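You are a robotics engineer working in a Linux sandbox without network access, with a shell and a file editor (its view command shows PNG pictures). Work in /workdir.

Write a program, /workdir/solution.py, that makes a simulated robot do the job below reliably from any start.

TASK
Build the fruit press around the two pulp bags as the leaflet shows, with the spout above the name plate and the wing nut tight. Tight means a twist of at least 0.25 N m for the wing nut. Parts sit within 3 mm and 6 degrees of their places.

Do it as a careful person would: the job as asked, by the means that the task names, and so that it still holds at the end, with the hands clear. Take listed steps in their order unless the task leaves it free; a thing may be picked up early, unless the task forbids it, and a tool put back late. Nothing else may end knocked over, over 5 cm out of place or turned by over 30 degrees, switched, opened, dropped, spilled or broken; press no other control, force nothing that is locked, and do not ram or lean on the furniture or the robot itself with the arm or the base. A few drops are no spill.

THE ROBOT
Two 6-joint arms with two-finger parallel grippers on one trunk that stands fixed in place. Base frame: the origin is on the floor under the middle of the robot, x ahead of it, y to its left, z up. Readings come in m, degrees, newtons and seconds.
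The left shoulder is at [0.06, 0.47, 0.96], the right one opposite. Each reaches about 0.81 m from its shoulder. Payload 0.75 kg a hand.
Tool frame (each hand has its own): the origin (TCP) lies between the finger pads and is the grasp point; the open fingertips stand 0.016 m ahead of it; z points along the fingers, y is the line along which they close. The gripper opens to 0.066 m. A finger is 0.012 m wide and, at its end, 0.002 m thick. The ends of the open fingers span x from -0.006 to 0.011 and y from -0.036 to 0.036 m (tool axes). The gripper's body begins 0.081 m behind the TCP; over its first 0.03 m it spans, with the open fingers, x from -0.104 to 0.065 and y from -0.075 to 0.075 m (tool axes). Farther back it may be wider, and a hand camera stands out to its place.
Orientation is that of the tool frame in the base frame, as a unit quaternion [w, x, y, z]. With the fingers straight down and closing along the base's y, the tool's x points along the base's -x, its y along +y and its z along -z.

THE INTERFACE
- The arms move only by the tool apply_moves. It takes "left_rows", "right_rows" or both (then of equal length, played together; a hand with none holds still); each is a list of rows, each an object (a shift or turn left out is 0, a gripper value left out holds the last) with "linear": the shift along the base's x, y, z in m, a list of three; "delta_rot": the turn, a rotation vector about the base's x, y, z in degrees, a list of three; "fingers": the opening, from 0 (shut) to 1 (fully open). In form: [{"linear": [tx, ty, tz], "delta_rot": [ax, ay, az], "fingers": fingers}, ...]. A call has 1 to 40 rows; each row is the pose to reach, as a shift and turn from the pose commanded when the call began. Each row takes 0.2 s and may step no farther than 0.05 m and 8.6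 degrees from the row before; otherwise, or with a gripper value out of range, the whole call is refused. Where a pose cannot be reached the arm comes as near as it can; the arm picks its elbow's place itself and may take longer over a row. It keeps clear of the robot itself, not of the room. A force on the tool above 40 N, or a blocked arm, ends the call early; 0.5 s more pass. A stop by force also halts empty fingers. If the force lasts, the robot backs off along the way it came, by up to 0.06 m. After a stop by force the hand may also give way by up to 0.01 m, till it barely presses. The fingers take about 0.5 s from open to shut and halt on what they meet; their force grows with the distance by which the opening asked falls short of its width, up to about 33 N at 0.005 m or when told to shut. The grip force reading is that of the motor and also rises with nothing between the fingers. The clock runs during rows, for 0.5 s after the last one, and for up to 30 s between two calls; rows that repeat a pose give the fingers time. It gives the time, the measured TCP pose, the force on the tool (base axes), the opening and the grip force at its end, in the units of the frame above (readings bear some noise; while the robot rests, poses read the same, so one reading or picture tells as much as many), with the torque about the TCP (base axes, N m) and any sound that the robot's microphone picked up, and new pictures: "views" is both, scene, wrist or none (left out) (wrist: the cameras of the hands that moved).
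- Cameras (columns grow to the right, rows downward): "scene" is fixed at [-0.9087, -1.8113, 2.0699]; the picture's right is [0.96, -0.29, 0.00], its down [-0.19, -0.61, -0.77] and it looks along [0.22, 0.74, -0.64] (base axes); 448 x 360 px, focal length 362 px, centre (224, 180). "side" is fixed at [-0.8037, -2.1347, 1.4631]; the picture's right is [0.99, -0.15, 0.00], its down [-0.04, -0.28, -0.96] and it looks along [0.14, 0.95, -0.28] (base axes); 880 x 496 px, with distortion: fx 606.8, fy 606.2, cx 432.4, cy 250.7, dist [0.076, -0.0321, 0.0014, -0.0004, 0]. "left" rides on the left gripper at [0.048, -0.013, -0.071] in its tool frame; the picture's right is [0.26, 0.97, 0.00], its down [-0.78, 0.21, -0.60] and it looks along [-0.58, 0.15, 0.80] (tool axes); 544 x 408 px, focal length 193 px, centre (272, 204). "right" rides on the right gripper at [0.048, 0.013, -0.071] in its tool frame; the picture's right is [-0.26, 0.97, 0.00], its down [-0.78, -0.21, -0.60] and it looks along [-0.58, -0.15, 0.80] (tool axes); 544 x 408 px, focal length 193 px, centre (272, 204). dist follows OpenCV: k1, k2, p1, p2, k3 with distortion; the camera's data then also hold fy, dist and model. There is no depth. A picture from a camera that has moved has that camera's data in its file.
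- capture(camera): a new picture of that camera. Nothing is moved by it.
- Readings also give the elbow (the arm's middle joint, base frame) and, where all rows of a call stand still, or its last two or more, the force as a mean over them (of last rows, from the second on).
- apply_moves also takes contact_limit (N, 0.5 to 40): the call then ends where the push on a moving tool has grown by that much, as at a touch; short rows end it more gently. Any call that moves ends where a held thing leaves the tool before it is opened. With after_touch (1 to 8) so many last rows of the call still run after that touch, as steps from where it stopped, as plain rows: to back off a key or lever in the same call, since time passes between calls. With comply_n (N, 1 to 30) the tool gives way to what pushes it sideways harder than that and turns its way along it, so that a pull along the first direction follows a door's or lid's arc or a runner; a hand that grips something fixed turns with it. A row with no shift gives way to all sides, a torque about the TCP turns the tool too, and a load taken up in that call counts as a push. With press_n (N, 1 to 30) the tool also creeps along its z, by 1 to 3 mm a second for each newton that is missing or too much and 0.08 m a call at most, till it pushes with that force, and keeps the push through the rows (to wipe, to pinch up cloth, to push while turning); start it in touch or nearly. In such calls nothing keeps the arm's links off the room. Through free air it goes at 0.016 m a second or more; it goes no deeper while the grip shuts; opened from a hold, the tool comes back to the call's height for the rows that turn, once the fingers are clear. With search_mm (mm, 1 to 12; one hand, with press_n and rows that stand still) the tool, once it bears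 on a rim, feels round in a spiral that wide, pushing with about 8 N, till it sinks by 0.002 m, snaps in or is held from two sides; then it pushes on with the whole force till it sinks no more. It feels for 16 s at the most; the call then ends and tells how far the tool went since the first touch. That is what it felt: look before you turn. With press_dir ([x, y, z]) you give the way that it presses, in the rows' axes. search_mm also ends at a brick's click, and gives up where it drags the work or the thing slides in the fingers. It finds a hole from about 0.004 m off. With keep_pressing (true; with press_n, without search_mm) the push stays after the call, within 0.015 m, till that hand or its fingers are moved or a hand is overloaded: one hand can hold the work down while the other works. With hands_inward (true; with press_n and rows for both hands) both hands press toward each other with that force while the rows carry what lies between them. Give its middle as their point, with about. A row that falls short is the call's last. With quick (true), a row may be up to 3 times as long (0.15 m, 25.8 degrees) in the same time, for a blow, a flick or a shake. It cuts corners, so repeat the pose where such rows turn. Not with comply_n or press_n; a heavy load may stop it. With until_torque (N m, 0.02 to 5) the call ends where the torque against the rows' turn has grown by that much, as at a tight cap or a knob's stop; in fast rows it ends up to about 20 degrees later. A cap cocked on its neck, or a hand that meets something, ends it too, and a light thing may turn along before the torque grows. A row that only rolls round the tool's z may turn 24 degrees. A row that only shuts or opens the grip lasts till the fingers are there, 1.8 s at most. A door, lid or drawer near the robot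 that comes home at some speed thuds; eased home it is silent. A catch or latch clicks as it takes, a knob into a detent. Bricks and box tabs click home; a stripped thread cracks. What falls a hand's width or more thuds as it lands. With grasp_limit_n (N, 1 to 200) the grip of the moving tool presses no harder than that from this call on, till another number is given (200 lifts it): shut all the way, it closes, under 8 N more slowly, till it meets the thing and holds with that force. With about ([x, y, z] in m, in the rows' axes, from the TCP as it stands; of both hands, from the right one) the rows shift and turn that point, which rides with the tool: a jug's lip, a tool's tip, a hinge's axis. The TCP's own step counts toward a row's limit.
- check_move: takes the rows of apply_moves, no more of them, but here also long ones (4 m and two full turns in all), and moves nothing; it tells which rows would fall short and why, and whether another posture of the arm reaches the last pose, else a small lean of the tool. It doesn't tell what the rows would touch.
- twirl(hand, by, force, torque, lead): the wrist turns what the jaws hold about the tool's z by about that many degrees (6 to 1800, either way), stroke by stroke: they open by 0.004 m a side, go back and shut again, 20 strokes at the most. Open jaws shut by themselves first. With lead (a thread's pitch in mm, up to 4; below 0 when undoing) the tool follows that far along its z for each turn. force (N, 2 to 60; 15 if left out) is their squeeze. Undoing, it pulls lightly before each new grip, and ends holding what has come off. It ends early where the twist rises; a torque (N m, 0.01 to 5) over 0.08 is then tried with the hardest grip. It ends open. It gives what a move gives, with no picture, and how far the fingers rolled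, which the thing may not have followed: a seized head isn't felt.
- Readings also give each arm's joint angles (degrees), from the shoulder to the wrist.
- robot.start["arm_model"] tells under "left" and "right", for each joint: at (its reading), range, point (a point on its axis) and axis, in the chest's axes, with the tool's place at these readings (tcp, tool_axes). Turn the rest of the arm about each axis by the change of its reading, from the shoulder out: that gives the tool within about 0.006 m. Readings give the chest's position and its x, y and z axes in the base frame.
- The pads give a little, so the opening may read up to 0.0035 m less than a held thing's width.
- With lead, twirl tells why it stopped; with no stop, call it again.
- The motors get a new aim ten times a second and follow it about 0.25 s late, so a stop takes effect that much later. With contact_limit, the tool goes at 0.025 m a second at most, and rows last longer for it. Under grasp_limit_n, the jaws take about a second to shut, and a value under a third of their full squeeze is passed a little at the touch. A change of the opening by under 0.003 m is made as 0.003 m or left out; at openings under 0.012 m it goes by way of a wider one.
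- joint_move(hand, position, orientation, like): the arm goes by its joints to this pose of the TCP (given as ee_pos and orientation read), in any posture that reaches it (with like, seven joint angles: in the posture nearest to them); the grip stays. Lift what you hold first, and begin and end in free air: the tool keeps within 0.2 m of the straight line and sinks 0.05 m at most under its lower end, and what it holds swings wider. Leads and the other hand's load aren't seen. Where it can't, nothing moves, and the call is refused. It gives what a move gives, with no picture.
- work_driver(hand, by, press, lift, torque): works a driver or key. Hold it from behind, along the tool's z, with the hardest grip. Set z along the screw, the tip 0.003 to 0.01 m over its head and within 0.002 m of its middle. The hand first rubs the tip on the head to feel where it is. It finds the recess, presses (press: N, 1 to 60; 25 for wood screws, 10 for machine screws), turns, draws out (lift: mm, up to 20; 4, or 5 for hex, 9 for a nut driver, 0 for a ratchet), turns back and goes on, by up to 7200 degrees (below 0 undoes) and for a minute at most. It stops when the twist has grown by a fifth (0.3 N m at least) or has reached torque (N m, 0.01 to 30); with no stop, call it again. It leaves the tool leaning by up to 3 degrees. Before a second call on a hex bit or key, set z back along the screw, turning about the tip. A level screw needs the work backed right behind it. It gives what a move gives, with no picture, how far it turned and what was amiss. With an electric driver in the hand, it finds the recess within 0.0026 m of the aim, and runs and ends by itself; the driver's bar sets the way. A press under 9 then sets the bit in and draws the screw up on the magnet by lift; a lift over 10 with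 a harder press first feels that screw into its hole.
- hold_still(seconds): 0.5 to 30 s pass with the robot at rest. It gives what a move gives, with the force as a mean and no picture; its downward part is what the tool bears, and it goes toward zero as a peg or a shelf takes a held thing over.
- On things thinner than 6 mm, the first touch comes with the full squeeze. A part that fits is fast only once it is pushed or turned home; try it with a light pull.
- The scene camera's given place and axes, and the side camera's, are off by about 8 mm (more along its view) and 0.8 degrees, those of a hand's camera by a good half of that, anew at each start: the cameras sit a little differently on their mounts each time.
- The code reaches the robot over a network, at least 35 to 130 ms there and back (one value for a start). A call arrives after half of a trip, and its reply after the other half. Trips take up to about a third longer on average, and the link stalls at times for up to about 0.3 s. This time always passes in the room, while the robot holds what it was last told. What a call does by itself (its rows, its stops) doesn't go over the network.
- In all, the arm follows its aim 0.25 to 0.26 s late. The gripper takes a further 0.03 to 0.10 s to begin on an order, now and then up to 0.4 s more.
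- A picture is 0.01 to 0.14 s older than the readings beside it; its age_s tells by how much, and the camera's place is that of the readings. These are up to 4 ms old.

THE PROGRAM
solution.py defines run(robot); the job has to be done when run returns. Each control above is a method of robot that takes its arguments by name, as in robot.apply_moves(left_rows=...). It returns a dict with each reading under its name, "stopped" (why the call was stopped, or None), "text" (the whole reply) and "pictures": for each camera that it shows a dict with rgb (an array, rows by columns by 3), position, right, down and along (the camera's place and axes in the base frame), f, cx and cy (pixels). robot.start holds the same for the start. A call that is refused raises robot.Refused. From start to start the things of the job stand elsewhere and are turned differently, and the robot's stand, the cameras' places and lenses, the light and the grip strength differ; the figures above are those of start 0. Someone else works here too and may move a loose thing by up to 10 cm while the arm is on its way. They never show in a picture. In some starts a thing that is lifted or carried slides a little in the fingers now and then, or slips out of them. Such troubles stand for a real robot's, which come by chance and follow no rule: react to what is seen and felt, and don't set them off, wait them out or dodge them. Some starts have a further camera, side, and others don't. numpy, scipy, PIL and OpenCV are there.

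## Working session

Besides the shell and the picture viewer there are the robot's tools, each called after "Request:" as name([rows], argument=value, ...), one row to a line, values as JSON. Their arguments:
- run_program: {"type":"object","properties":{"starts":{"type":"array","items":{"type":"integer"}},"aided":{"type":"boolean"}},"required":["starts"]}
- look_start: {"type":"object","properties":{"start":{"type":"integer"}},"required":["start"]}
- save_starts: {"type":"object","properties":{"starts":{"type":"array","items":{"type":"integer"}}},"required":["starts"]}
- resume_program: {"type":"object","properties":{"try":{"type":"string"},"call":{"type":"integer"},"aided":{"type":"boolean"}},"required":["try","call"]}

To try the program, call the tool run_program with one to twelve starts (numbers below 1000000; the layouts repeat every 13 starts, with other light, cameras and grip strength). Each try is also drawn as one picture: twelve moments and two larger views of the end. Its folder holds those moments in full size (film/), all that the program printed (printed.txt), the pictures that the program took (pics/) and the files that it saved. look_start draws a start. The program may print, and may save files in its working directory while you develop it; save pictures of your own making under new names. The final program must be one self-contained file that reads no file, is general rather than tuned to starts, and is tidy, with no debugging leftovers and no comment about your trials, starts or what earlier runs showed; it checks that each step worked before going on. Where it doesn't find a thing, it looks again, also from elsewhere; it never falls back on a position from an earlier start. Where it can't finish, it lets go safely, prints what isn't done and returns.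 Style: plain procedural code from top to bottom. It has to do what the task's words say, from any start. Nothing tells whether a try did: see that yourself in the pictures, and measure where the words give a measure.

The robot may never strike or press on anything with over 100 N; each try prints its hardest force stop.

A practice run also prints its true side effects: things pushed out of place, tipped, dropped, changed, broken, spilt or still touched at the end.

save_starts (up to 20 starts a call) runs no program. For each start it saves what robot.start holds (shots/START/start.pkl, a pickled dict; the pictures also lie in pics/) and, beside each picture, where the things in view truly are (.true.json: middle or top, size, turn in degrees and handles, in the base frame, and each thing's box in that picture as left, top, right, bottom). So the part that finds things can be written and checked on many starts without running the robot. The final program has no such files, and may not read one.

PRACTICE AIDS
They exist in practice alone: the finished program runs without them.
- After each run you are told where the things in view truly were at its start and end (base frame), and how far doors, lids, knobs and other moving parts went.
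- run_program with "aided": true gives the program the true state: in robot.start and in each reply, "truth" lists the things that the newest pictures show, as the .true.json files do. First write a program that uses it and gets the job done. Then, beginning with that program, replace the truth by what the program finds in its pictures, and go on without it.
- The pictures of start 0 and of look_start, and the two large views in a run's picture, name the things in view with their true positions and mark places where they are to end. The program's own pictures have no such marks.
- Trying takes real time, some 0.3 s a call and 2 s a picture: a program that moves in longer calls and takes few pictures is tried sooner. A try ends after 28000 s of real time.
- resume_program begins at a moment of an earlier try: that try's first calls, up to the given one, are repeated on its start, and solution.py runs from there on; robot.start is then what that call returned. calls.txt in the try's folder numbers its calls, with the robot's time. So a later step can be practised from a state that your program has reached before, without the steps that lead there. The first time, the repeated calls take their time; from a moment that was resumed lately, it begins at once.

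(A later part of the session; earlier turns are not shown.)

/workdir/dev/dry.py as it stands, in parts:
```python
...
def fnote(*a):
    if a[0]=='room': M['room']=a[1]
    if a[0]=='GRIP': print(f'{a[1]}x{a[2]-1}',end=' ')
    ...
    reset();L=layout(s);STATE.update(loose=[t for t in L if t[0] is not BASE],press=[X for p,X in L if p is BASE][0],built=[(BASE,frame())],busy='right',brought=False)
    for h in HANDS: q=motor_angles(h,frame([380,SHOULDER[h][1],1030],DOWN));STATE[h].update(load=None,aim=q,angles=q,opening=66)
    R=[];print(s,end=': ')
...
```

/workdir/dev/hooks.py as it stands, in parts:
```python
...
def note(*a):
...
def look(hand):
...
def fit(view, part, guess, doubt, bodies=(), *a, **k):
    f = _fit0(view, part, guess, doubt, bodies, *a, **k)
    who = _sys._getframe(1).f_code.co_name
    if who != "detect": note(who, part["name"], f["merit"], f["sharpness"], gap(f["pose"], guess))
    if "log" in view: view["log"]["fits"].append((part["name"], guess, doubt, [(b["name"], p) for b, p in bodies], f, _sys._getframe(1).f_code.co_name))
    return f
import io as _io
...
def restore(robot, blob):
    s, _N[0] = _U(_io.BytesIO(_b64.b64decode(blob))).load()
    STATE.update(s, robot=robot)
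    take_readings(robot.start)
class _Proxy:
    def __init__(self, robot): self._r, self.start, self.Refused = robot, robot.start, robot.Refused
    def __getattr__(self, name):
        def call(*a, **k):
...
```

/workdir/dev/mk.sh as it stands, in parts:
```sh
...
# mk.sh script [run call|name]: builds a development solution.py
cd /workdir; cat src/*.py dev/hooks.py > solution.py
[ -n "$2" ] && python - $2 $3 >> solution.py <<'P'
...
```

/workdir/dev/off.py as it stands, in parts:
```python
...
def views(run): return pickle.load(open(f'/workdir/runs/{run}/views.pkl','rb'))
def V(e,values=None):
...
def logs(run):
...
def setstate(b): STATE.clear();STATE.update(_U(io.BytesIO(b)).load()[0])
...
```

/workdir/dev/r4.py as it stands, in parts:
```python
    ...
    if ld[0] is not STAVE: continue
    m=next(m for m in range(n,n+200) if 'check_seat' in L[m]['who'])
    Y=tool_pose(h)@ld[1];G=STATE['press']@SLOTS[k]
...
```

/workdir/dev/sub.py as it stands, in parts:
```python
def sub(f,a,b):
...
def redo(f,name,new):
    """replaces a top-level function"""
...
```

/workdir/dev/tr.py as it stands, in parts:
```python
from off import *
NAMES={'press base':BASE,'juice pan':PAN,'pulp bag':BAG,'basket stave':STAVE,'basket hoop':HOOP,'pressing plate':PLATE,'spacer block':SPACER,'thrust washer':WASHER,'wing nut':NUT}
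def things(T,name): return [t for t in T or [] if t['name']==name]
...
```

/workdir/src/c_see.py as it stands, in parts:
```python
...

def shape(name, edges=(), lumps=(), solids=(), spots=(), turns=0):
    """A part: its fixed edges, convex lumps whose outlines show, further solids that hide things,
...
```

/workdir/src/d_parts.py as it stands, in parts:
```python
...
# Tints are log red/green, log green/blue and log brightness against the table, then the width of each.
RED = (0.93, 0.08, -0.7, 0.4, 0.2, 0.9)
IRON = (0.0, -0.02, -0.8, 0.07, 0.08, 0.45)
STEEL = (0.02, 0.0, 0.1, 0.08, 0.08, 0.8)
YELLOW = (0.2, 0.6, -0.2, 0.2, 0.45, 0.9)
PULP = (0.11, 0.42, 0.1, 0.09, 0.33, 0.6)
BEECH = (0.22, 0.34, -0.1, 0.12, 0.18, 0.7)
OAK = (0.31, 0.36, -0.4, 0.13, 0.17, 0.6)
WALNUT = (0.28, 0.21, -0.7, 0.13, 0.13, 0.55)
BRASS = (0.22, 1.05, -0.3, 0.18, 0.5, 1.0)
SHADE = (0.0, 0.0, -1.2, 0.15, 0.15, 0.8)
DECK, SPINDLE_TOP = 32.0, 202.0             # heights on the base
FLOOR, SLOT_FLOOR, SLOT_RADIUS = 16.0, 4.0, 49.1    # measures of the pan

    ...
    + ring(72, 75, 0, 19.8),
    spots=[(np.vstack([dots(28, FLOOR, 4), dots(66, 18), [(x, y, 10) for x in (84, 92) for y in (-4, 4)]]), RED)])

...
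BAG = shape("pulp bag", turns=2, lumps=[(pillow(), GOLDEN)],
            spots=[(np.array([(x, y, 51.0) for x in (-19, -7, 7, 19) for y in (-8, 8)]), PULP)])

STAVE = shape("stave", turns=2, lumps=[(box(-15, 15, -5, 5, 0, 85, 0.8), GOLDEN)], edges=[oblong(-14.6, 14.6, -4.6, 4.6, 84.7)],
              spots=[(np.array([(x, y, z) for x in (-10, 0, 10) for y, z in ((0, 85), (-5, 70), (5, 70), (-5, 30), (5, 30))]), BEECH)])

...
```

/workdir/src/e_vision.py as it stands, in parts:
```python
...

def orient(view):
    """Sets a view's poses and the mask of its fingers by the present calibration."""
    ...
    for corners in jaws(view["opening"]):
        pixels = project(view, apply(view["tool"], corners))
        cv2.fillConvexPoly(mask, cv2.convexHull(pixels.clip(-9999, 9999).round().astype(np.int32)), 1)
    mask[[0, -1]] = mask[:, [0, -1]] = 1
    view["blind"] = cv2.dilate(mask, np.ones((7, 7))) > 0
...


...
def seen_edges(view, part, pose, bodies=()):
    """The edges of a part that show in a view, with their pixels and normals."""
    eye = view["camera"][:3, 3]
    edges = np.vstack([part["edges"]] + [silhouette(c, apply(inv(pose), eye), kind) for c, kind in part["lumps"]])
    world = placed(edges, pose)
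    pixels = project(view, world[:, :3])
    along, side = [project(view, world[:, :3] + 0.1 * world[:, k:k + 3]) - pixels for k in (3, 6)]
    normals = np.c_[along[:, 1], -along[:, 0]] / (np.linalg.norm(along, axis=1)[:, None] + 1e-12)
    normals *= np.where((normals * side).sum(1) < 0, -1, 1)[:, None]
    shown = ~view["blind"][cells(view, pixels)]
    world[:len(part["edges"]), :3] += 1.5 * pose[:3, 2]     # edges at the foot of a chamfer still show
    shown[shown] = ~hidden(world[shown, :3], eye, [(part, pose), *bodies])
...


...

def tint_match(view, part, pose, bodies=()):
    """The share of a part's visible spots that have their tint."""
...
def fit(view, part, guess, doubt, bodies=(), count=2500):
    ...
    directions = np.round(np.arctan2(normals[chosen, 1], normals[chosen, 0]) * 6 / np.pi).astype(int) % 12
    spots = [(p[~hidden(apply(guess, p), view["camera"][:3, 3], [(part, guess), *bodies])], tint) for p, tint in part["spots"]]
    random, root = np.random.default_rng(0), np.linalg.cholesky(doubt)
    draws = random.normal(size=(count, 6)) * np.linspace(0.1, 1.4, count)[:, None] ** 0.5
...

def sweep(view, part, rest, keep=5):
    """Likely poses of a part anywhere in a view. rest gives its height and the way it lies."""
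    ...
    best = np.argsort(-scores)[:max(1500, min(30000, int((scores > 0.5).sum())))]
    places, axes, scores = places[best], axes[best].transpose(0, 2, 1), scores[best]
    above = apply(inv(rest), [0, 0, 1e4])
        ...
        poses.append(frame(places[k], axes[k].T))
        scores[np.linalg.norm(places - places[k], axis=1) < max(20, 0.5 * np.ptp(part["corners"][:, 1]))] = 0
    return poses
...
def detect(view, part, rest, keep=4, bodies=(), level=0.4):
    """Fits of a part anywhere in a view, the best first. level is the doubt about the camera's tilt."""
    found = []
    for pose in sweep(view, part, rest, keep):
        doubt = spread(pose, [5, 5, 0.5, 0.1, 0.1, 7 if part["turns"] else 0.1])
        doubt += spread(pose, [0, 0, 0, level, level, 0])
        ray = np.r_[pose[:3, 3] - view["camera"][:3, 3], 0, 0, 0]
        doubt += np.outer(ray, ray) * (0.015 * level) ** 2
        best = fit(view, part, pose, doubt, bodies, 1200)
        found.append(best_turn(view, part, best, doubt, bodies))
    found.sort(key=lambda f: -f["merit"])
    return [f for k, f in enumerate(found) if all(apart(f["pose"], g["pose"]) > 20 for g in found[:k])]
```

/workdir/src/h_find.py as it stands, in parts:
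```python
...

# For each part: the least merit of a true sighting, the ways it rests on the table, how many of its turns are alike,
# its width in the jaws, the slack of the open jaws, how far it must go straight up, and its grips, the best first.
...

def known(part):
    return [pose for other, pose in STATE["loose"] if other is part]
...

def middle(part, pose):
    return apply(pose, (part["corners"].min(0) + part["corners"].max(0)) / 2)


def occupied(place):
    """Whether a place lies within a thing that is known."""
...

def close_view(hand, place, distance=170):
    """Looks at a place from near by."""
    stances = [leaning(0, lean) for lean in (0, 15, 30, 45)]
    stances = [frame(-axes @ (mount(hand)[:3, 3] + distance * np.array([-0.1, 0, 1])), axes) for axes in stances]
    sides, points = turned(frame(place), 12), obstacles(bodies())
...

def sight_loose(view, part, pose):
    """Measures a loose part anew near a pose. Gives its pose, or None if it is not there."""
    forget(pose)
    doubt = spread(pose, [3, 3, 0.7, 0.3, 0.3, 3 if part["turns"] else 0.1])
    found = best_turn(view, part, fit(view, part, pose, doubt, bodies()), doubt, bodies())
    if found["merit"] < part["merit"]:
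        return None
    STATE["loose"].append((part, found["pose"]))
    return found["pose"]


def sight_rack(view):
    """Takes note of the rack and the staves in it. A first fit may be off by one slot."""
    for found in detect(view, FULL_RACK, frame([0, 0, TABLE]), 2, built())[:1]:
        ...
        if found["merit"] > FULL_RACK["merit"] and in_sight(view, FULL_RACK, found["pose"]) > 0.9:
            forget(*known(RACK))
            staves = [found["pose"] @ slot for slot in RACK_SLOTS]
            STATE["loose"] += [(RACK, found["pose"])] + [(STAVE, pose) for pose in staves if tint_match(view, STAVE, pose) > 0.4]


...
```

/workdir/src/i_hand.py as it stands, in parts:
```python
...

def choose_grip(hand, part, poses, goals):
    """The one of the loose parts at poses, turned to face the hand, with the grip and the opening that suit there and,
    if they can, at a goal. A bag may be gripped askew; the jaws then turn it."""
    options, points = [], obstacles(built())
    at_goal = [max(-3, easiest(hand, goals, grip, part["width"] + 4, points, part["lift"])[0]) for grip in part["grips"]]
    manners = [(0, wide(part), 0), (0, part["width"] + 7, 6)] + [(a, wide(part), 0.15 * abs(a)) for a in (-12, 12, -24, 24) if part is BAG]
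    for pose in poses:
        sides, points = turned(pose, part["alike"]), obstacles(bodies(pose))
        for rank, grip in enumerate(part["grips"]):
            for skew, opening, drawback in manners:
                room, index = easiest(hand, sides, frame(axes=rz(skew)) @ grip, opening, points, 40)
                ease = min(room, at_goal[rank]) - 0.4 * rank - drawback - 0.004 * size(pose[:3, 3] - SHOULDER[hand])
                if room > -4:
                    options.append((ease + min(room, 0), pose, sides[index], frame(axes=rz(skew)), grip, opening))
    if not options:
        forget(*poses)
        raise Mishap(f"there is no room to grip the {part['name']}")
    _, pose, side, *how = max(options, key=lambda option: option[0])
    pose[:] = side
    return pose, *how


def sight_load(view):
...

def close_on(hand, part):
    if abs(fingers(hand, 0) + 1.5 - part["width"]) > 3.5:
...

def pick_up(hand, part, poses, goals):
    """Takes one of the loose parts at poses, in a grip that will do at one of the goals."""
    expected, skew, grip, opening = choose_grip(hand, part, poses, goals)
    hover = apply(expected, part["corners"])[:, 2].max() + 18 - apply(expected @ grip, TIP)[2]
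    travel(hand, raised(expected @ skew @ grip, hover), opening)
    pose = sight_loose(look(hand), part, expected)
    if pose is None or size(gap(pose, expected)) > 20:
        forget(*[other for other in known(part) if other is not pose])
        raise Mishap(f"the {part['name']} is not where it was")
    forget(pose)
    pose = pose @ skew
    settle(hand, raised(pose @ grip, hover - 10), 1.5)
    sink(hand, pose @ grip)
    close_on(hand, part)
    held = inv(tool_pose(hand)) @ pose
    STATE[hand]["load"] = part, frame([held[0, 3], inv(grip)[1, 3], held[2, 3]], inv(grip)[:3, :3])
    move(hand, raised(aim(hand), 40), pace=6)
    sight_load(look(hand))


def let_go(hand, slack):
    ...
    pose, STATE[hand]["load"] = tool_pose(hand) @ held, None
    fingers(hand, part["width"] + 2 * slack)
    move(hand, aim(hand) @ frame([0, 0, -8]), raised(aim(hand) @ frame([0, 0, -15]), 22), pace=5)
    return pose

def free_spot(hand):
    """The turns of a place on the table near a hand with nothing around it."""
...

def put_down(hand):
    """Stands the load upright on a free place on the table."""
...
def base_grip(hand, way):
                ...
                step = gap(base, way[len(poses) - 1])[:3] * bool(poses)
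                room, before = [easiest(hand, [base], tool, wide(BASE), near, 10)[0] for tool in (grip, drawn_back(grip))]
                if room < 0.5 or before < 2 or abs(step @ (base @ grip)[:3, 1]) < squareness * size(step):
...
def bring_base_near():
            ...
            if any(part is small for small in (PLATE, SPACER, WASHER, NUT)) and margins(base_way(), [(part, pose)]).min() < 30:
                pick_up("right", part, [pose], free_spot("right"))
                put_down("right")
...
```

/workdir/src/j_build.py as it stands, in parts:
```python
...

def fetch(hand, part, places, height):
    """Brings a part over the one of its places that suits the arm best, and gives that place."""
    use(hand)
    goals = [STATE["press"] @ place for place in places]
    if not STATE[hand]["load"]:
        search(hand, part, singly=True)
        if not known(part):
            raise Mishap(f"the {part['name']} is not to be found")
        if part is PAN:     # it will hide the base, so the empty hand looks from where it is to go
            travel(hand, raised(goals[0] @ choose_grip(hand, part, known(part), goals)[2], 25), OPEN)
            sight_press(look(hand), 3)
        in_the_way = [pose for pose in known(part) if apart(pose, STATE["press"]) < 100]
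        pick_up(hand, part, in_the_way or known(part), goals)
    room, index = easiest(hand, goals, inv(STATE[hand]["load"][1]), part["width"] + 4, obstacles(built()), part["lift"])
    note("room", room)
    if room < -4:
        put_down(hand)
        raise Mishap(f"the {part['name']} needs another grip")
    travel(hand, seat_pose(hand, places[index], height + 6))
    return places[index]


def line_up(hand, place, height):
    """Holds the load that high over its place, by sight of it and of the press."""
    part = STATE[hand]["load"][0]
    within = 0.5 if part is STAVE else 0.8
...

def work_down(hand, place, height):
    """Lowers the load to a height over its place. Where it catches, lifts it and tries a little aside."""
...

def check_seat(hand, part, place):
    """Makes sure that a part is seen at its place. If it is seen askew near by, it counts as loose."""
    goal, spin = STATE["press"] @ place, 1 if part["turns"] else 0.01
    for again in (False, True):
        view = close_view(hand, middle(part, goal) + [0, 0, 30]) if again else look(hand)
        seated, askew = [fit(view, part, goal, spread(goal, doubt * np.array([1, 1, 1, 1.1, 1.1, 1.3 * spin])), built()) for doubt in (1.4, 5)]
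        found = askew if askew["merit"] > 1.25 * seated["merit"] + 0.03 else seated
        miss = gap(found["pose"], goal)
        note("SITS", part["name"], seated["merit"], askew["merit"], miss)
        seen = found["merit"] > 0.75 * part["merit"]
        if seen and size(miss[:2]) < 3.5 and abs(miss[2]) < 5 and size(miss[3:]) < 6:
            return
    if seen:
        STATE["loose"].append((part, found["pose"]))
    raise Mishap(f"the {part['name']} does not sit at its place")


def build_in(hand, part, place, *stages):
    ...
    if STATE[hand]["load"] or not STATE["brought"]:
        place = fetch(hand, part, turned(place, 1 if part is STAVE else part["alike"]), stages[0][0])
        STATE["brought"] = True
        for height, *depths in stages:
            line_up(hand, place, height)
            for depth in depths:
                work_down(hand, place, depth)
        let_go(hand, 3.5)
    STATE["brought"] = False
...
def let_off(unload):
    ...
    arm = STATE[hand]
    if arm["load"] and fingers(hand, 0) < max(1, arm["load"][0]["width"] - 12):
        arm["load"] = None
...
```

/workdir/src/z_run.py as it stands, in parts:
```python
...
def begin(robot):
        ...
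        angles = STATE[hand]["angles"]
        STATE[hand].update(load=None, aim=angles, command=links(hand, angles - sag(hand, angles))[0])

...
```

View /workdir/pics/a.png

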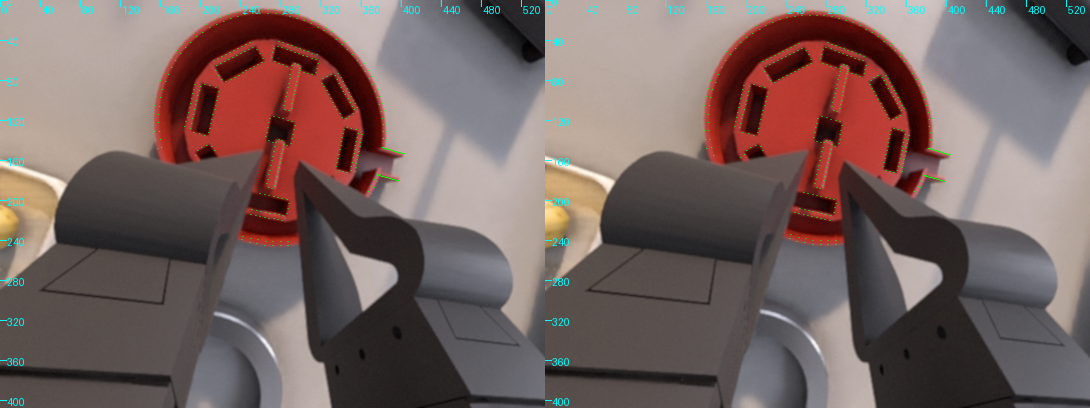

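```bash
cd /workdir/dev; cat > r6.py <<'E'
from tr import *
np.set_printoptions(precision=1)
for run in sys.argv[1:]:
    S,L=logs(run);W=views(run)
    for i,e in enumerate(W):
        F=[f for f in e['fits'] if f[0]=='pulp bag' and f[5]=='check_seat']
        if not F: continue
        v=V(e);setstate(S[e['call']-1]);g=F[0][1];place=inv(STATE['press'])@g;out=[]
        B=P(things(e['truth'],'press base')[0]);B[2,3]=TABLE
        t=min(things(e['truth'],'pulp bag'),key=lambda t:apart(P(t),g));X=inv(B)@P(t)
        for k in (0,1):
            if k: sight_press(v);g=STATE['press']@place
            r=fit(v,BAG,g,spread(g,[3,3,.3,.2,.2,8]),built());Y=inv(STATE['press'])@r['pose']
            out.append(f"{r['merit']:.2f} {(Y-X)[:2,3]} {wrap(yaw(Y)-yaw(X),180):.1f}")
        print(run[-2:],i,'view',int(180-tilt(v['camera'])),' | '.join(out).replace('  ',' '))
E
python r6.py 032_start{20,21,22,23,25,28,30}
cat > r7.py <<'E'
from tr import *
np.set_printoptions(precision=2)
R={}
for run in sys.argv[1:]:
    for e in views(run):
        for n,g,d,B,f,who in e['fits'][:1]:
            if who in('sight_loose','sight_load','check_seat') and f['sharpness']>.5: R.setdefault(n,{}).setdefault(run[-2:],[]).append((f['merit']/f['sharpness'])**2)
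for n in R: print(n[:9].ljust(9),' '.join(f"{k}:{int(100*min(x))}/{int(100*np.median(x))}" for k,x in R[n].items()))
E
python r7.py 031_start{15,16,17,19} 032_start{20,21,22,23,25,27,28,30}
```

```text
20 49 view 12 0.55 [ 1.2 -0.8] 1.0 | 0.55 [ 1. -0.7] 0.9
20 54 view 12 0.54 [1.3 0.1] -0.2 | 0.55 [ 1.4 -0.2] -0.0
21 44 view 15 0.49 [ 0.2 -1.1] 0.9 | 0.49 [ 0.2 -1. ] 0.7
21 48 view 15 0.46 [0.8 0.1] 0.4 | 0.46 [0.7 0.2] 0.4
22 48 view 73 0.54 [ 1.2 -0.6] 1.0 | 0.54 [ 0.8 -0.7] 1.1
22 55 view 90 0.48 [1. 2.9] -0.4 | 0.48 [1. 2.7] -0.3
23 42 view 15 0.48 [0.5 0.4] -0.1 | 0.48 [0.5 0.4] -0.2
23 46 view 14 0.45 [1.3 0.5] 0.6 | 0.44 [1.2 0.5] 0.6
25 42 view 16 0.53 [0.8 0.4] 0.0 | 0.53 [0.7 0.3] -0.2
25 46 view 60 0.45 [ 0.2 -0.7] -0.9 | 0.45 [ 0.3 -0.5] -0.6
28 50 view 25 0.48 [-0.2 0.5] -2.3 | 0.46 [-0.3 0.4] -2.2
28 57 view 83 0.17 [-2. -1.8] 22.9 | 0.16 [2. 0.2] 20.5
28 58 view 66 0.34 [-0.1 0.6] 7.2 | 0.34 [0. 0.9] 7.4
28 64 view 16 0.50 [0.2 0.6] -0.2 | 0.50 [0.2 0.3] -0.1
28 65 view 66 0.37 [ 0.1 -0.1] 4.1 | 0.37 [0.1 0.6] 4.3
28 72 view 75 0.49 [ 0.5 -0.8] 2.9 | 0.49 [ 0.4 -0.8] 3.0
30 46 view 12 0.58 [ 0.7 -0.1] -0.4 | 0.58 [ 0.8 -0.2] -0.5
spacer    15:85/88 16:87/88 19:68/80 20:53/66 21:80/92 22:78/85 23:72/85 25:78/85 27:48/52 28:83/88 30:45/51
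pan       15:26/36 16:23/32 17:24/33 19:26/38 20:31/33 21:23/36 22:27/34 23:25/36 25:25/36 27:18/27 28:28/38 30:25/36
pulp bag  15:60/74 16:57/64 17:50/64 19:65/77 20:61/66 21:54/60 22:26/55 23:57/70 25:38/62 27:20/21 28:51/65 30:70/75
stave     19:57/86 20:39/73 21:43/89 22:40/90 23:48/90 25:54/88 28:40/80
hoop      19:91/92 20:86/91 21:86/91 23:64/78 25:85/87 28:91/92
pressing  19:83/89 20:79/81 21:88/89 23:85/89 25:88/91 28:80/89
washer    20:46/48 23:50/56 25:57/71 28:56/76
wing nut  20:45/51 23:66/70 25:65/69 27:47/47 28:64/77
```

```bash
cd /workdir/dev; cat > r8.py <<'E'
from tr import *
np.set_printoptions(precision=2)
SP={'pan':[dots(28,FLOOR,4),dots(66,18),np.array([(x,y,10) for x in(84,92) for y in(-4,4)])],'pulp bag':[np.array([(x,y,z) for x in(-18,-7,7,18) for y in(-7,7) for z in(15,44)])],'spacer':[dots(17,18)],'wing nut':[NUT['spots'][0][0]],'washer':[dots(12,8),dots(2.5,8,5)],'stave':[np.array([(x,0,z) for x in(-9,0,9) for z in(30,55,80)])]}
R={}
for run in sys.argv[1:]:
    seen=set()
    for e in views(run):
        for n,g,d,B,f,who in e['fits'][:1]:
            if who=='sight_loose' and f['sharpness']>.45 and n in SP and n not in seen:
                seen.add(n);v=V(e)
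                for k,p in enumerate(SP[n]):
                    at=cells(v,project(v,apply(f['pose'],p)));R.setdefault((n,k),{})[run[-2:]]=np.median(v['tints'][at][~v['blind'][at]],0)
for n in sorted(R): print(n[0][:5],n[1],' '.join(f"{k}:"+','.join(str(int(round(100*a))) for a in x) for k,x in R[n].items() if np.isfinite(x).all()))
E
python r8.py 031_start{15,16,19} 032_start{20,22,25,27,28,30} 2>/dev/null
```

```text
pan 0 15:100,12,-70 16:107,13,-80 19:95,9,-72 20:104,13,-82 22:93,8,-69 25:104,12,-78 27:126,17,-95 28:101,14,-67 30:97,11,-78
pan 1 15:150,20,-190 16:150,16,-208 19:145,15,-197 20:147,14,-208 22:149,14,-199 25:148,15,-197 27:148,17,-212 28:151,16,-192 30:148,14,-202
pan 2 15:25,-1,-25 16:18,8,-16 19:24,3,-34 20:38,-2,-61 22:27,6,-46 25:29,-3,-37 27:81,-3,-132 28:26,0,-35 30:22,-2,-33
pulp  0 15:10,30,12 16:8,28,16 19:9,28,11 20:11,31,-11 22:9,24,19 25:10,26,11 27:4,24,13 28:12,38,18 30:9,27,15
space 0 15:29,23,-84 16:30,26,-84 19:30,24,-83 20:31,25,-88 22:31,24,-88 25:32,26,-80 27:35,29,-91 28:27,22,-86 30:36,31,-91
stave 0 19:20,34,-7 20:20,36,-11 22:24,38,2 25:20,36,-9 28:23,37,2
washe 0 16:1,2,41 20:1,2,-51 25:3,2,-54 28:1,2,-47
washe 1 16:7,5,6 20:-1,-2,-116 25:-1,-1,-122 28:0,2,-143
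wing  0 20:29,105,-113 25:29,102,-88 27:20,94,-134 28:27,100,-85
```

```bash
cd /workdir/dev; cp -r ../src /tmp/src_032; python - <<'E'
from sub import *
# tints and spots
sub('d_parts.py','RED = (0.93, 0.08, -0.7, 0.4, 0.2, 0.9)\n','RED = (1.0, 0.1, -0.75, 0.4, 0.2, 0.9)\nDARK_RED = (1.3, 0.14, -1.6, 0.5, 0.2, 1.0)\n')
sub('d_parts.py','STEEL = (0.02, 0.0, 0.1,','STEEL = (0.02, 0.0, 0.0,')
sub('d_parts.py','PULP = (0.11, 0.42, 0.1, 0.09, 0.33, 0.6)','PULP = (0.09, 0.37, 0.1, 0.1, 0.28, 0.6)')
sub('d_parts.py','WALNUT = (0.28, 0.21, -0.7,','WALNUT = (0.3, 0.24, -0.77,')
sub('d_parts.py','BRASS = (0.22, 1.05, -0.3,','BRASS = (0.24, 1.03, -0.55,')
sub('d_parts.py','spots=[(np.vstack([dots(28, FLOOR, 4), dots(66, 18), [(x, y, 10) for x in (84, 92) for y in (-4, 4)]]), RED)])','spots=[(dots(30, FLOOR), RED), (dots(66, 18), DARK_RED)])')
sub('d_parts.py','[(x, y, 51.0) for x in (-19, -7, 7, 19) for y in (-8, 8)]','[(x, y, z) for x in (-19, -7, 7, 19) for y, z in ((-8, 47), (8, 47), (0, 12.0))]')
sub('d_parts.py','[(x, y, z) for x in (-10, 0, 10) for y, z in ((0, 85), (-5, 70), (5, 70), (-5, 30), (5, 30))]','[(x, 0, z) for x in (-10, 0, 10) for z in (10, 30, 50, 70, 82)]')
sub('c_see.py','''def shape(name''','''def middle(part, pose):
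    return apply(pose, (part["corners"].min(0) + part["corners"].max(0)) / 2)


def shape(name''')
redo('h_find.py','middle','')
redo('e_vision.py','tint_match','''
def shown_spots(view, part, pose, bodies):
    """The spots of a part that nothing hides. Those of a convex part may lie within it."""
    hiding = [(part, pose)] * (len(part["solids"]) > 1) + list(bodies)
    return [(points[~hidden(apply(pose, points), view["camera"][:3, 3], hiding)], tint) for points, tint in part["spots"]]


def tint_match(view, part, pose, bodies=()):
    """The share of a part's visible spots that have their tint."""
    matches = []
    for points, tint in shown_spots(view, part, pose, bodies):
        at = cells(view, project(view, apply(pose, points)))
        matches += list(tint_map(view, tint)[at][~view["blind"][at]])
    return (sum(matches) + 0.25) / (len(matches) + 0.5)
''')
sub('e_vision.py','''    spots = [(p[~hidden(apply(guess, p), view["camera"][:3, 3], [(part, guess), *bodies])], tint) for p, tint in part["spots"]]
''','''    spots = shown_spots(view, part, guess, bodies)
''')
sub('e_vision.py','''def sweep(view''','''def track(view, part, pose, bodies, about, tight, loose):
    """Fits a part that is expected at a pose; it counts as farther off only where that fits clearly better.
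    Gives how surely it is seen, where 1 is enough to tell it from other things, and its pose."""
    near, far = [fit(view, part, pose, spread(pose, sigmas, about), bodies) for sigmas in (tight, loose)]
    found = far if far["merit"] > 1.2 * near["merit"] + 0.02 else near
    return max(found["merit"], 0.65 * found["sharpness"]) / part["merit"], found["pose"]


def sweep(view''')
sub('e_vision.py','''    eye = view["camera"][:3, 3]
    places = eye + rays * ((apply(rest, part["spots"][0][0])[:, 2].mean() - eye[2]) / rays[:, 2:])
    places[:, 2] = rest[2, 3]
    places = places[(places[:, 0] > 170) & (places[:, 0] < 830) & (np.abs(places[:, 1]) < 800)]
    if len(places) == 0:
        return []
    spins = random.uniform(0, 360 * bool(part["turns"]), (len(places), 1)) * [0, 0, 1]
    axes = Rotation.from_rotvec(spins, degrees=True).as_matrix() @ rest[:3, :3]
''','''    eye, centre = view["camera"][:3, 3], part["spots"][0][0].mean(0)
    centres = eye + rays * ((apply(rest, centre)[2] - eye[2]) / rays[:, 2:])
    centres = centres[(centres[:, 0] > 170) & (centres[:, 0] < 830) & (np.abs(centres[:, 1]) < 800)]
    if len(centres) == 0:
        return []
    spins = random.uniform(0, 360 * bool(part["turns"]), (len(centres), 1)) * [0, 0, 1]
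    axes = Rotation.from_rotvec(spins, degrees=True).as_matrix() @ rest[:3, :3]
    places = centres - axes @ centre
''')
sub('e_vision.py','places, axes, scores = places[best], axes[best].transpose(0, 2, 1), scores[best]','centres, places, axes, scores = centres[best], places[best], axes[best].transpose(0, 2, 1), scores[best]')
sub('e_vision.py','np.linalg.norm(places - places[k], axis=1)','np.linalg.norm(centres - centres[k], axis=1)')
sub('e_vision.py','''level is the doubt about the camera's tilt."""''','''level is the doubt about its tilt against the camera."""''')
sub('e_vision.py','''        doubt = spread(pose, [5, 5, 0.5, 0.1, 0.1, 7 if part["turns"] else 0.1])
        doubt += spread(pose, [0, 0, 0, level, level, 0])
        ray = np.r_[pose[:3, 3] - view["camera"][:3, 3], 0, 0, 0]
''','''        centre = apply(pose, part["spots"][0][0].mean(0))
        doubt = spread(pose, [5, 5, 0.5, level, level, 7 if part["turns"] else 0.1], frame(centre))
        ray = np.r_[centre - view["camera"][:3, 3], 0, 0, 0]
''')
sub('e_vision.py','''    found.sort(key=lambda f: -f["merit"])
    return [f for k, f in enumerate(found) if all(apart(f["pose"], g["pose"]) > 20 for g in found[:k])]''','''    return sorted(found, key=lambda f: -f["merit"])''')

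s=open('/workdir/src/h_find.py').read()
i=s.index('# For each part:');j=s.index('def known')
s=s[:i]+'''def tipped(part, vector, height=None):
    """A part turned about its middle, which may also be set at another height."""
    centre = middle(part, frame())
    return frame([0, 0, height or centre[2]], turn(vector)) @ frame(-centre)


# For each part: the least merit of a true sighting, the ways it rests on the table, the poses in which it is alike,
# its width in the jaws, the slack of the open jaws, how far it must go straight up, and its grips, the best first.
# Makeshifts are grips, with their widths, that only serve to set a part up for a proper one.
ON_END, ROUND = tipped(BAG, [0, 90, 0]), turned(frame())
BASE.update(merit=0.45, width=13, slack=10,
            grips=[grip_at(rz(toward) @ [13, 0, 37.5], toward, lean) for lean in (53, -50) for toward in (270, 180)],
            spindle_grips=[grip_at(rz(toward) @ [20, 0, 58], toward, 56) for toward in (255, 240, 215, 190, 170)])
PAN.update(merit=0.38, rests=[frame()], alike=[frame()], width=5, slack=7, lift=180,
           grips=[grip_at([0, 27 * side, 20], -90 * side, lean) for lean in (-38, -45, 38, 45) for side in (-1, 1)])
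BAG.update(merit=0.28, rests=[frame([0, 0, 2]), tipped(BAG, [90, 0, 0], 17)], width=29, slack=9, lift=40,
           leanings=[tipped(BAG, [angle, 0, 0], height) for angle, height in ((65, 25), (75, 68), (15, 75))],
           alike=[frame()] + [tipped(BAG, 180 * axis) for axis in np.eye(3)],
           grips=[grip_at([-13, 0, 30], 0, lean) for lean in (-43, -52, 25, 40, 47, 55)],
           makeshifts=[(grip_at([-13, 0, 30], skew, lean), 30) for lean in (-43, 47) for skew in (-16, 16)]
           + [(grip_at([0, 3, 24], 90, lean), 56) for lean in (50, -45, 58)]
           + [(ON_END @ grip_at([0, 3, 24], 90, lean), 54) for lean in (-45, 50, -65, 90)])
STAVE.update(merit=0.4, width=30, slack=7, lift=30,
             rests=[frame(), tipped(STAVE, [90, 0, 0], 5), frame([0, 0, 6]), tipped(STAVE, [0, 90, 0], 15)],
             leanings=[tipped(STAVE, [angle, 0, 0], height) for angle, height in ((90, 35), (68, 22), (40, 45), (75, 65), (20, 75))],
             alike=[frame()] + [tipped(STAVE, 180 * axis) for axis in np.eye(3)],
             grips=[grip_at([0, -1.5, 73], 90, lean) for lean in (20, 12, 28, 36, 45)],
             makeshifts=[(grip_at([0, 1.5, 60], 90, lean), 30) for lean in (-55, 57, -45, -68, 68)]
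             + [(grip_at([3, 0, 60], 0, lean), 10) for lean in (-50, 53, -65)])
HOOP.update(merit=0.4, rests=[frame()], alike=ROUND, width=15, slack=7, lift=110,
            grips=[grip_at([52.9, 0, 9], toward, lean) for lean in (20, 30, 40) for toward in (-90, 90)])
PLATE.update(merit=0.42, rests=[frame()], alike=ROUND, width=34, slack=9, lift=110,
             grips=[grip_at([0, 0, 18], 0, lean) for lean in (0, 12, 24, 36)])
SPACER.update(merit=0.45, rests=[frame()], alike=ROUND, width=48, slack=8, lift=80,
              grips=[grip_at([0, 0, 6], 0, lean) for lean in (0, 12, 24, 36)])
WASHER.update(merit=0.42, rests=[frame()], alike=ROUND, width=38, slack=8, lift=45,
              grips=[grip_at([0, 0, 1.5 + lean / 15], 0, lean) for lean in (0, 12, 24, 36)])
NUT.update(merit=0.3, rests=[frame()], alike=turned(frame(), 2), width=24, slack=8, lift=35,
           grips=[grip_at([-TIP[0], 0, 5], 0, lean) for lean in (0, 20, 45)])
FULL_RACK.update(merit=0.5)
KIT = [PAN, BAG, BAG, *[STAVE] * 8, HOOP, PLATE, SPACER, SPACER, WASHER, NUT]


'''+s[j:]
open('/workdir/src/h_find.py','w').write(s)
redo('h_find.py','occupied','''
def clashes(part, pose):
    """Whether a part at a pose would lie within a thing that is known."""
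    centre = middle(part, pose)
    core = np.vstack([centre, *[centre + 0.5 * (apply(pose, points) - centre) for points, _ in part["spots"]]])
    return any(size(centre - middle(other, place)) < 10 or distance(other["solids"], apply(inv(place), core)) < -1
               for other, place in bodies())
''')
sub('h_find.py','def close_view(hand, place, distance=170):','def close_view(hand, place):')
sub('h_find.py','for lean in (0, 15, 30, 45)]','for lean in (0, -25, 15, 30, 45)]')
sub('h_find.py','+ distance * np.array([-0.1, 0, 1])), axes) for axes in stances]','+ [-17, 0, 170]), axes) for axes in stances]')
redo('h_find.py','sight_loose','''
def sight_loose(view, part, pose):
    """Measures a loose part anew near a pose. Gives its pose, or None if it is not there."""
    forget(pose)
    guesses = turned(pose, 8) if part is PAN else [pose, pose @ ON_END] if part is BAG and abs(pose[2, 1]) > 0.7 else [pose]
    spin = 1 if part["turns"] else 0.01
    sureness, pose = max((track(view, part, guess, bodies(), frame(middle(part, guess)), [3, 3, 1, 0.3, 0.3, 3 * spin],
                                [4, 4, 5, 10, 10, 8 * spin]) for guess in guesses), key=lambda sighting: sighting[0])
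    if sureness < 1:
        return None
    STATE["loose"].append((part, pose))
    return pose
''')
redo('h_find.py','search','''
def search(hand, *wanted, thorough=False):
    """Looks over the table till the wanted parts are known. A thorough search begins where something went wrong,
    also looks for fallen parts and for staves without their rack, and looks closely at each find."""
    def missing(part):
        return len(known(part)) < sum(other is part for other in wanted)

    for place in STATE[hand]["troubles"] * thorough + LOOKOUTS[hand]:
        if not any(map(missing, wanted)):
            return
        view = view_from_above(hand, np.array(place))
        if missing(STAVE) and not known(STAVE):
            sight_rack(view)
        for part in {part["name"]: part for part in wanted if missing(part) and (thorough or part is not STAVE)}.values():
            ways = [(rest, 0.4) for rest in part["rests"]] + [(rest, 7) for rest in part.get("leanings", ())]
            finds = [((1 - 0.025 * level) * found["merit"] / part["merit"], found["pose"]) for rest, level in ways[:None if thorough else 1]
                     for found in detect(view, part, raised(rest, TABLE), 4, bodies(), level)]
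            for sureness, pose in sorted(finds, key=lambda find: -find[0]):
                if not missing(part) or sureness < 0.8 or clashes(part, pose) or apart(pose, frame(SHOULDER[hand])) > 780:
                    continue
                if sureness > 1.4 and not thorough:
                    STATE["loose"].append((part, pose))
                else:
                    sight_loose(close_view(hand, middle(part, pose)), part, pose)
''')
E
sed -n '/^def sight_rack/,/^$/p' ../src/h_find.py | head -3
```

```text
def sight_rack(view):
    """Takes note of the rack and the staves in it. A first fit may be off by one slot."""
    for found in detect(view, FULL_RACK, frame([0, 0, TABLE]), 2, built())[:1]:
```

```bash
cd /workdir/dev; python - <<'E'
from sub import *
sub('e_vision.py','''def orient(view):''','''def outline(view, corners):
    return cv2.convexHull(project(view, corners).clip(-9999, 9999).round().astype(np.int32))


def orient(view):''')
sub('e_vision.py','''        pixels = project(view, apply(view["tool"], corners))
        cv2.fillConvexPoly(mask, cv2.convexHull(pixels.clip(-9999, 9999).round().astype(np.int32)), 1)
''','''        cv2.fillConvexPoly(mask, outline(view, apply(view["tool"], corners)), 1)
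''')
sub('h_find.py','''            staves = [found["pose"] @ slot for slot in RACK_SLOTS]
            STATE["loose"] += [(RACK, found["pose"])] + [(STAVE, pose) for pose in staves if tint_match(view, STAVE, pose) > 0.4]
''','''            STATE["loose"] += [(RACK, found["pose"])] + [(STAVE, found["pose"] @ slot) for slot in RACK_SLOTS]
''')
sub('h_find.py','''            forget(*known(RACK))
''','')
sub('h_find.py','''        if missing(STAVE) and not known(STAVE):
            sight_rack(view)
''','''        if missing(STAVE) and not thorough:
            sight_rack(view)
        for part, pose in bodies():     # convex things that are known get a tint that nothing has
            if len(part["solids"]) == 1 and part is not RACK:
                cv2.fillConvexPoly(view["tints"], outline(view, apply(pose, part["corners"])), (-1, -1, 0))
''')
sub('h_find.py','raised(rest, TABLE), 4, bodies(), level)','raised(rest, TABLE), 4, built(), level)')

redo('i_hand.py','wide','')
redo('i_hand.py','choose_grip','''
def choose_grip(hand, part, poses, goals):
    """The one of the loose parts at poses, turned to face the hand, and the grip, with its width and the jaws' opening,
    that suit there and, if they can, at a goal."""
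    options, points, width = [], obstacles(built()), part["width"]
    grips = [(grip, width, max(-3, easiest(hand, goals, grip, width + 4, points, part["lift"])[0])) for grip in part["grips"]]
    grips += [(grip, width, -3) for grip, width in part.get("makeshifts", ())]
    for pose in poses:
        sides, points = [pose @ other for other in part["alike"]], obstacles(bodies(pose))
        for rank, (grip, width, at_goal) in enumerate(grips):
            for opening, drawback in ((min(OPEN, width + 2 * part["slack"]), 0.4 * rank), (width + 7, 6 + 0.4 * rank)):
                room, index = easiest(hand, sides, grip, opening, points, 40)
                ease = min(room, at_goal) + min(room, 3) - drawback - 0.004 * size(pose[:3, 3] - SHOULDER[hand])
                if room > -4:
                    options.append((ease, pose, sides[index], grip, width, opening))
    if not options:
        forget(*poses)
        raise Mishap(f"there is no room to grip the {part['name']}")
    _, pose, side, *how = max(options, key=lambda option: option[0])
    pose[:] = side
    return pose, *how
''')
redo('i_hand.py','sight_load','''
def sight_load(view, needed=True):
    """Measures how the load sits in the fingers, where it may have slid."""
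    arm = STATE[view["hand"]]
    part, held = arm["load"]
    sureness, pose = track(view, part, view["tool"] @ held, built(), view["tool"] @ frame(TIP),
                           [1.2, 0.5, 1, 0.7, 1.2, 0.7], [6, 0.5, 6, 1, 12, 1])
    if sureness > 0.5:
        arm["load"] = part, inv(view["tool"]) @ pose
    elif needed:
        raise Mishap(f"the {part['name']} is not seen in the fingers")
''')
redo('i_hand.py','close_on','''
def close_on(hand, part, width):
    STATE[hand]["width"] = width
    if abs(fingers(hand, 0) + 1.5 - width) > 3.5:
        raise Mishap(f"the fingers missed the {part['name']}")
''')
redo('i_hand.py','pick_up','''
def pick_up(hand, part, poses, goals):
    """Takes one of the loose parts at poses, if it can in a grip that will do at one of the goals."""
    expected, grip, width, opening = choose_grip(hand, part, poses, goals)
    hover = apply(expected, part["corners"])[:, 2].max() + 18 - apply(expected @ grip, TIP)[2]
    travel(hand, raised(expected @ grip, hover), opening)
    pose = sight_loose(look(hand), part, expected)
    if pose is None or size(gap(pose @ grip, expected @ grip)) > 20:
        forget(*[other for other in known(part) if other is not pose and apart(other, expected) < 200])
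        raise Mishap(f"the {part['name']} is not where it was")
    forget(pose)
    settle(hand, raised(pose @ grip, hover - 10), 1.5)
    sink(hand, pose @ grip)
    close_on(hand, part, width)
    held = inv(tool_pose(hand)) @ pose
    STATE[hand].update(load=(part, frame([held[0, 3], inv(grip)[1, 3], held[2, 3]], inv(grip)[:3, :3])),
                       proper=any(grip is other for other in part["grips"]))
    move(hand, raised(aim(hand), 40), pace=6)
    sight_load(look(hand), STATE[hand]["proper"])
''')
sub('i_hand.py','fingers(hand, part["width"] + 2 * slack)','fingers(hand, STATE[hand]["width"] + 2 * slack)')
redo('i_hand.py','free_spot','''
def free_spots(hand):
    """Places on the table near a hand, the one with most room around it first."""
    points = obstacles(bodies())[:, :2]
    spots = [(x, y) for x in (270, 310, 350, 400, 450) for y in (range(-320, -600, -30) if hand == "right" else range(100, 340, 30))]
    return [frame([*spot, TABLE]) for spot in sorted(spots, key=lambda spot: -min(120, np.linalg.norm(points - spot, axis=1).min()))]
''')
redo('i_hand.py','put_down','''
def free_seat(hand):
    """A pose on a free place of the table in which the load can be left: upright if the grip allows it, else lying."""
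    part, held = STATE[hand]["load"]
    points, options = obstacles(bodies()), []
    for rest in part["rests"][:2]:
        for spot in free_spots(hand)[:15]:
            seats = [pose @ rest @ flip for pose in turned(spot, 18) for flip in part["alike"][:2]]
            room, index = easiest(hand, seats, inv(held), OPEN, points, 40)
            if room > 3:
                return seats[index]
            options.append((room, seats[index]))
    return max(options, key=lambda option: option[0])[1]


def put_down(hand):
    """Leaves the load on a free place of the table."""
    arm, seat = STATE[hand], free_seat(hand)
    travel(hand, raised(seat @ inv(arm["load"][1]), 20))
    sight_load(look(hand), False)
    part, held = arm["load"]
    sink(hand, seat @ inv(held))
    STATE["brought"] = False
    STATE["loose"].append((part, let_go(hand, part["slack"])))
''')
s=open('/workdir/src/i_hand.py').read().replace('wide(BASE)','BASE["opening"]').replace('free_spot("right"))','turned(free_spots("right")[0]))')
open('/workdir/src/i_hand.py','w').write(s)
sub('h_find.py','BASE.update(merit=0.45, width=13, slack=10,','BASE.update(opening=33,')
sub('i_hand.py','move(hand, aim(hand) @ frame([0, 0, -8]), raised(aim(hand) @ frame([0, 0, -15]), 22), pace=5)','move(hand, *[within_reach(hand, raised(aim(hand) @ frame([0, 0, -back]), up)) for back, up in ((8, 0), (15, 22))], pace=5)')

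redo('j_build.py','fetch','''
def fetch(hand, part, places, height):
    """Brings a part over the one of its places that suits the arm best, and gives that place.
    A part that is held in a way that does not suit is put down and taken anew."""
    use(hand)
    arm, goals = STATE[hand], [STATE["press"] @ place for place in places]
    if not arm["load"]:
        search(hand, *[other for other in KIT[len(STATE["built"]) - 1:] if other is part], thorough=True)
        if not known(part):
            raise Mishap(f"the {part['name']} is not to be found")
        if part is PAN:     # it will hide the base, so the empty hand looks from where it is to go
            travel(hand, raised(goals[0] @ choose_grip(hand, part, known(part), goals)[1], 25), OPEN)
            sight_press(look(hand), 3)
        in_the_way = [pose for pose in known(part) if size((middle(part, pose) - STATE["press"][:3, 3])[:2]) < 95]
        pick_up(hand, part, in_the_way or known(part), goals)
    for _ in range(4):
        room, index = easiest(hand, goals, inv(arm["load"][1]), part["width"] + 4, obstacles(built()), part["lift"])
        note("room", room)
        if room > -4 and arm["proper"]:
            travel(hand, seat_pose(hand, places[index], height + 6))
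            return places[index]
        put_down(hand)
        pick_up(hand, part, known(part)[-1:], goals)
    raise Mishap(f"no grip on the {part['name']} suits")
''')
redo('j_build.py','work_down','''
def lower(hand, place, height):
    """Lowers the load to a height over its place. False if it catches, which a stave may show only by sliding."""
    part = STATE[hand]["load"][0]
    sink(hand, seat_pose(hand, place, height))
    if part is STAVE:
        sight_load(look(hand))
    miss = gap(tool_pose(hand) @ STATE[hand]["load"][1], raised(STATE["press"] @ place, height))
    note("down", height, miss)
    return miss[2] < (2.6 if part is STAVE and height else 4.5) and size(miss) < 8


def work_down(hand, place, height, *depths):
    """Lines the load up at a height and lowers it. Where it catches, lifts it and tries a little aside."""
    for aside in ASIDE:
        line_up(hand, place @ frame(aside), height)
        if all(lower(hand, place @ frame(aside), depth) for depth in depths):
            return
    raise Mishap(f"the {STATE[hand]['load'][0]['name']} does not go down")
''')
redo('j_build.py','check_seat','''
def check_seat(hand, part, place):
    """Makes sure that a part is seen at its place. If it is seen askew near by, it counts as loose.
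    Nothing but the floor holds a bag in its place."""
    goal, spin = STATE["press"] @ place, 1 if part["turns"] else 0.01
    play, shift, angle = ([3, 3, 0.3, 0.2, 0.2, 8], 2.3, 4.5) if part is BAG else ([1.4, 1.4, 1.4, 1.5, 1.5, 1.8 * spin], 3.5, 6)
    for again in (False, True):
        view = close_view(hand, middle(part, goal) + [0, 0, 30]) if again else look(hand)
        sureness, pose = track(view, part, goal, built(), None, play, [5, 5, 5, 9, 9, 10 * spin])
        miss = gap(pose, goal)
        note("SITS", part["name"], sureness, miss)
        clear_view = again or part is not BAG or tilt(view["camera"]) > 115
        if clear_view and sureness > 0.75 and size(miss[:2]) < shift and abs(miss[2]) < 5 and size(miss[3:]) < angle:
            return
    sight_loose(view, part, pose)
    raise Mishap(f"the {part['name']} does not sit at its place")
''')
sub('j_build.py','''        place = fetch(hand, part, turned(place, 1 if part is STAVE else part["alike"]), stages[0][0])
        STATE["brought"] = True
        for height, *depths in stages:
            line_up(hand, place, height)
            for depth in depths:
                work_down(hand, place, depth)
''','''        place = fetch(hand, part, [place] if part is STAVE else [place @ other for other in part["alike"]], stages[0][0])
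        STATE["brought"] = True
        for stage in stages:
            work_down(hand, place, *stage)
''')
sub('j_build.py','''    if arm["load"] and fingers(hand, 0) < max(1, arm["load"][0]["width"] - 12):''','''    arm["troubles"] = [aim(hand)[:2, 3]] + [place for place in arm["troubles"][:3] if size(place - aim(hand)[:2, 3]) > 60]
    if arm["load"] and fingers(hand, 0) < max(1, arm["width"] - 12):''')
sub('z_run.py','STATE[hand].update(load=None, aim=angles,','STATE[hand].update(load=None, troubles=[], aim=angles,')
sub('d_parts.py','16.0, 4.0, 49.1','16.0, 4.0, 48.6')
E
sed -i 's/def fclose(hand,part): M\[.w.\]=part\[.width.\];_c(hand,part)/def fclose(hand,part,w): M["w"]=w;_c(hand,part,w)/; s/STATE\[h\].update(load=None,/STATE[h].update(load=None,troubles=[],/; s/{.hand.:h,.tool.:tool_pose(h)}/{"hand":h,"tool":tool_pose(h),"camera":tool_pose(h)@mount(h)}/' dry.py
sed -i "s/    if a\[0\]=='room': M\['room'\]=a\[1\]/    if a[0]=='room':\n        if 'room' in M: print('regrip',end=' ')\n        M['room']=a[1]/" dry.py
python - <<'E'
s=open('hooks.py').read()
s=s.replace('''    STATE.update(s, robot=robot)
''','''    STATE.update(s, robot=robot)
    for h in HANDS:
        STATE[h].setdefault("troubles", []); STATE[h].setdefault("proper", True)
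        if STATE[h]["load"]: STATE[h].setdefault("width", STATE[h]["load"][0]["width"])
''')
s=s.replace('''    who = _sys._getframe(1).f_code.co_name
    if who != "detect": note(who, part["name"], f["merit"], f["sharpness"], gap(f["pose"], guess))''','''    fr = _sys._getframe(1)
    while fr.f_code.co_name in ("track", "<genexpr>", "<listcomp>"): fr = fr.f_back
    who = fr.f_code.co_name
    if who not in ("detect", "sight_rack") and not (who == "sight_loose" and part is PAN): note(who, part["name"], f["merit"], f["sharpness"], gap(f["pose"], guess))''').replace('f, _sys._getframe(1).f_code.co_name))\n    return f','f, who))\n    return f')
open('hooks.py','w').write(s)
E
./dry.sh | cut -c1-190
```

```text
0: s255x2 k270x3 k180x6 k180x2 room 4.1 pulp bag; clear 9.4 pulp bag; lim 5.9 stave; sing 20.6 stave; step 6.3 stave; t 1243
1: s255x2 k270x6 k270x4 room 4.8 hoop; clear 11.3 stave; lim 5.9 stave; sing 19.6 pulp bag; step 7.1 stave; t 1218
2: s255x2 k270x6 k180x3 regrip room 3.8 stave; clear 12.0 pulp bag; lim 5.9 stave; sing 18.0 stave; step 6.9 pulp bag; t 1225
3: s240x2 k270x6 k270x2 k180x4 regrip room 3.8 stave; clear 12.0 pulp bag; lim 5.9 stave; sing 15.9 stave; step 6.9 pulp bag; t 1267
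4: s255x2 k270x6 k270x2 room 4.8 hoop; clear 9.2 base; lim 5.9 stave; sing 17.9 stave; step 6.6 pulp bag; t 1176
5: k270x6 k270x4 room 4.8 hoop; clear 12.2 pulp bag; lim 5.9 stave; sing 19.0 pulp bag; step 6.7 pulp bag; t 1197
6: s255x2 k270x6 k270x3 room 4.8 hoop; clear 10.7 stave; lim 5.9 stave; sing 16.5 stave; step 6.7 hoop; t 1185
7: k270x6 k270x2 room 4.8 hoop; clear 12.2 pulp bag; lim 5.9 stave; sing 18.4 stave; step 6.7 pulp bag; t 1144
8: s255x2 k270x6 room 4.8 hoop; clear 12.1 pulp bag; lim 5.9 stave; sing 20.1 stave; step 6.8 hoop; t 1131
9: k270x6 k270x5 room 4.8 hoop; clear 9.4 pulp bag; lim 5.0 base; sing 16.3 stave; step 6.6 stave; t 1169
10: k270x6 k270x2 room 4.8 hoop; clear 12.2 pulp bag; lim 5.9 stave; sing 17.8 pulp bag; step 6.8 stave; t 1152
11: s215x2 s255x2 k270x6 k180x4 room 3.8 stave; clear 12.0 pulp bag; lim 4.3 pan; sing 16.3 base; step 6.9 pulp bag; t 1239
12: k270x6 k270x2 room 4.8 hoop; clear 9.4 pulp bag; lim 5.9 stave; sing 19.5 stave; step 6.7 hoop; t 1125
```

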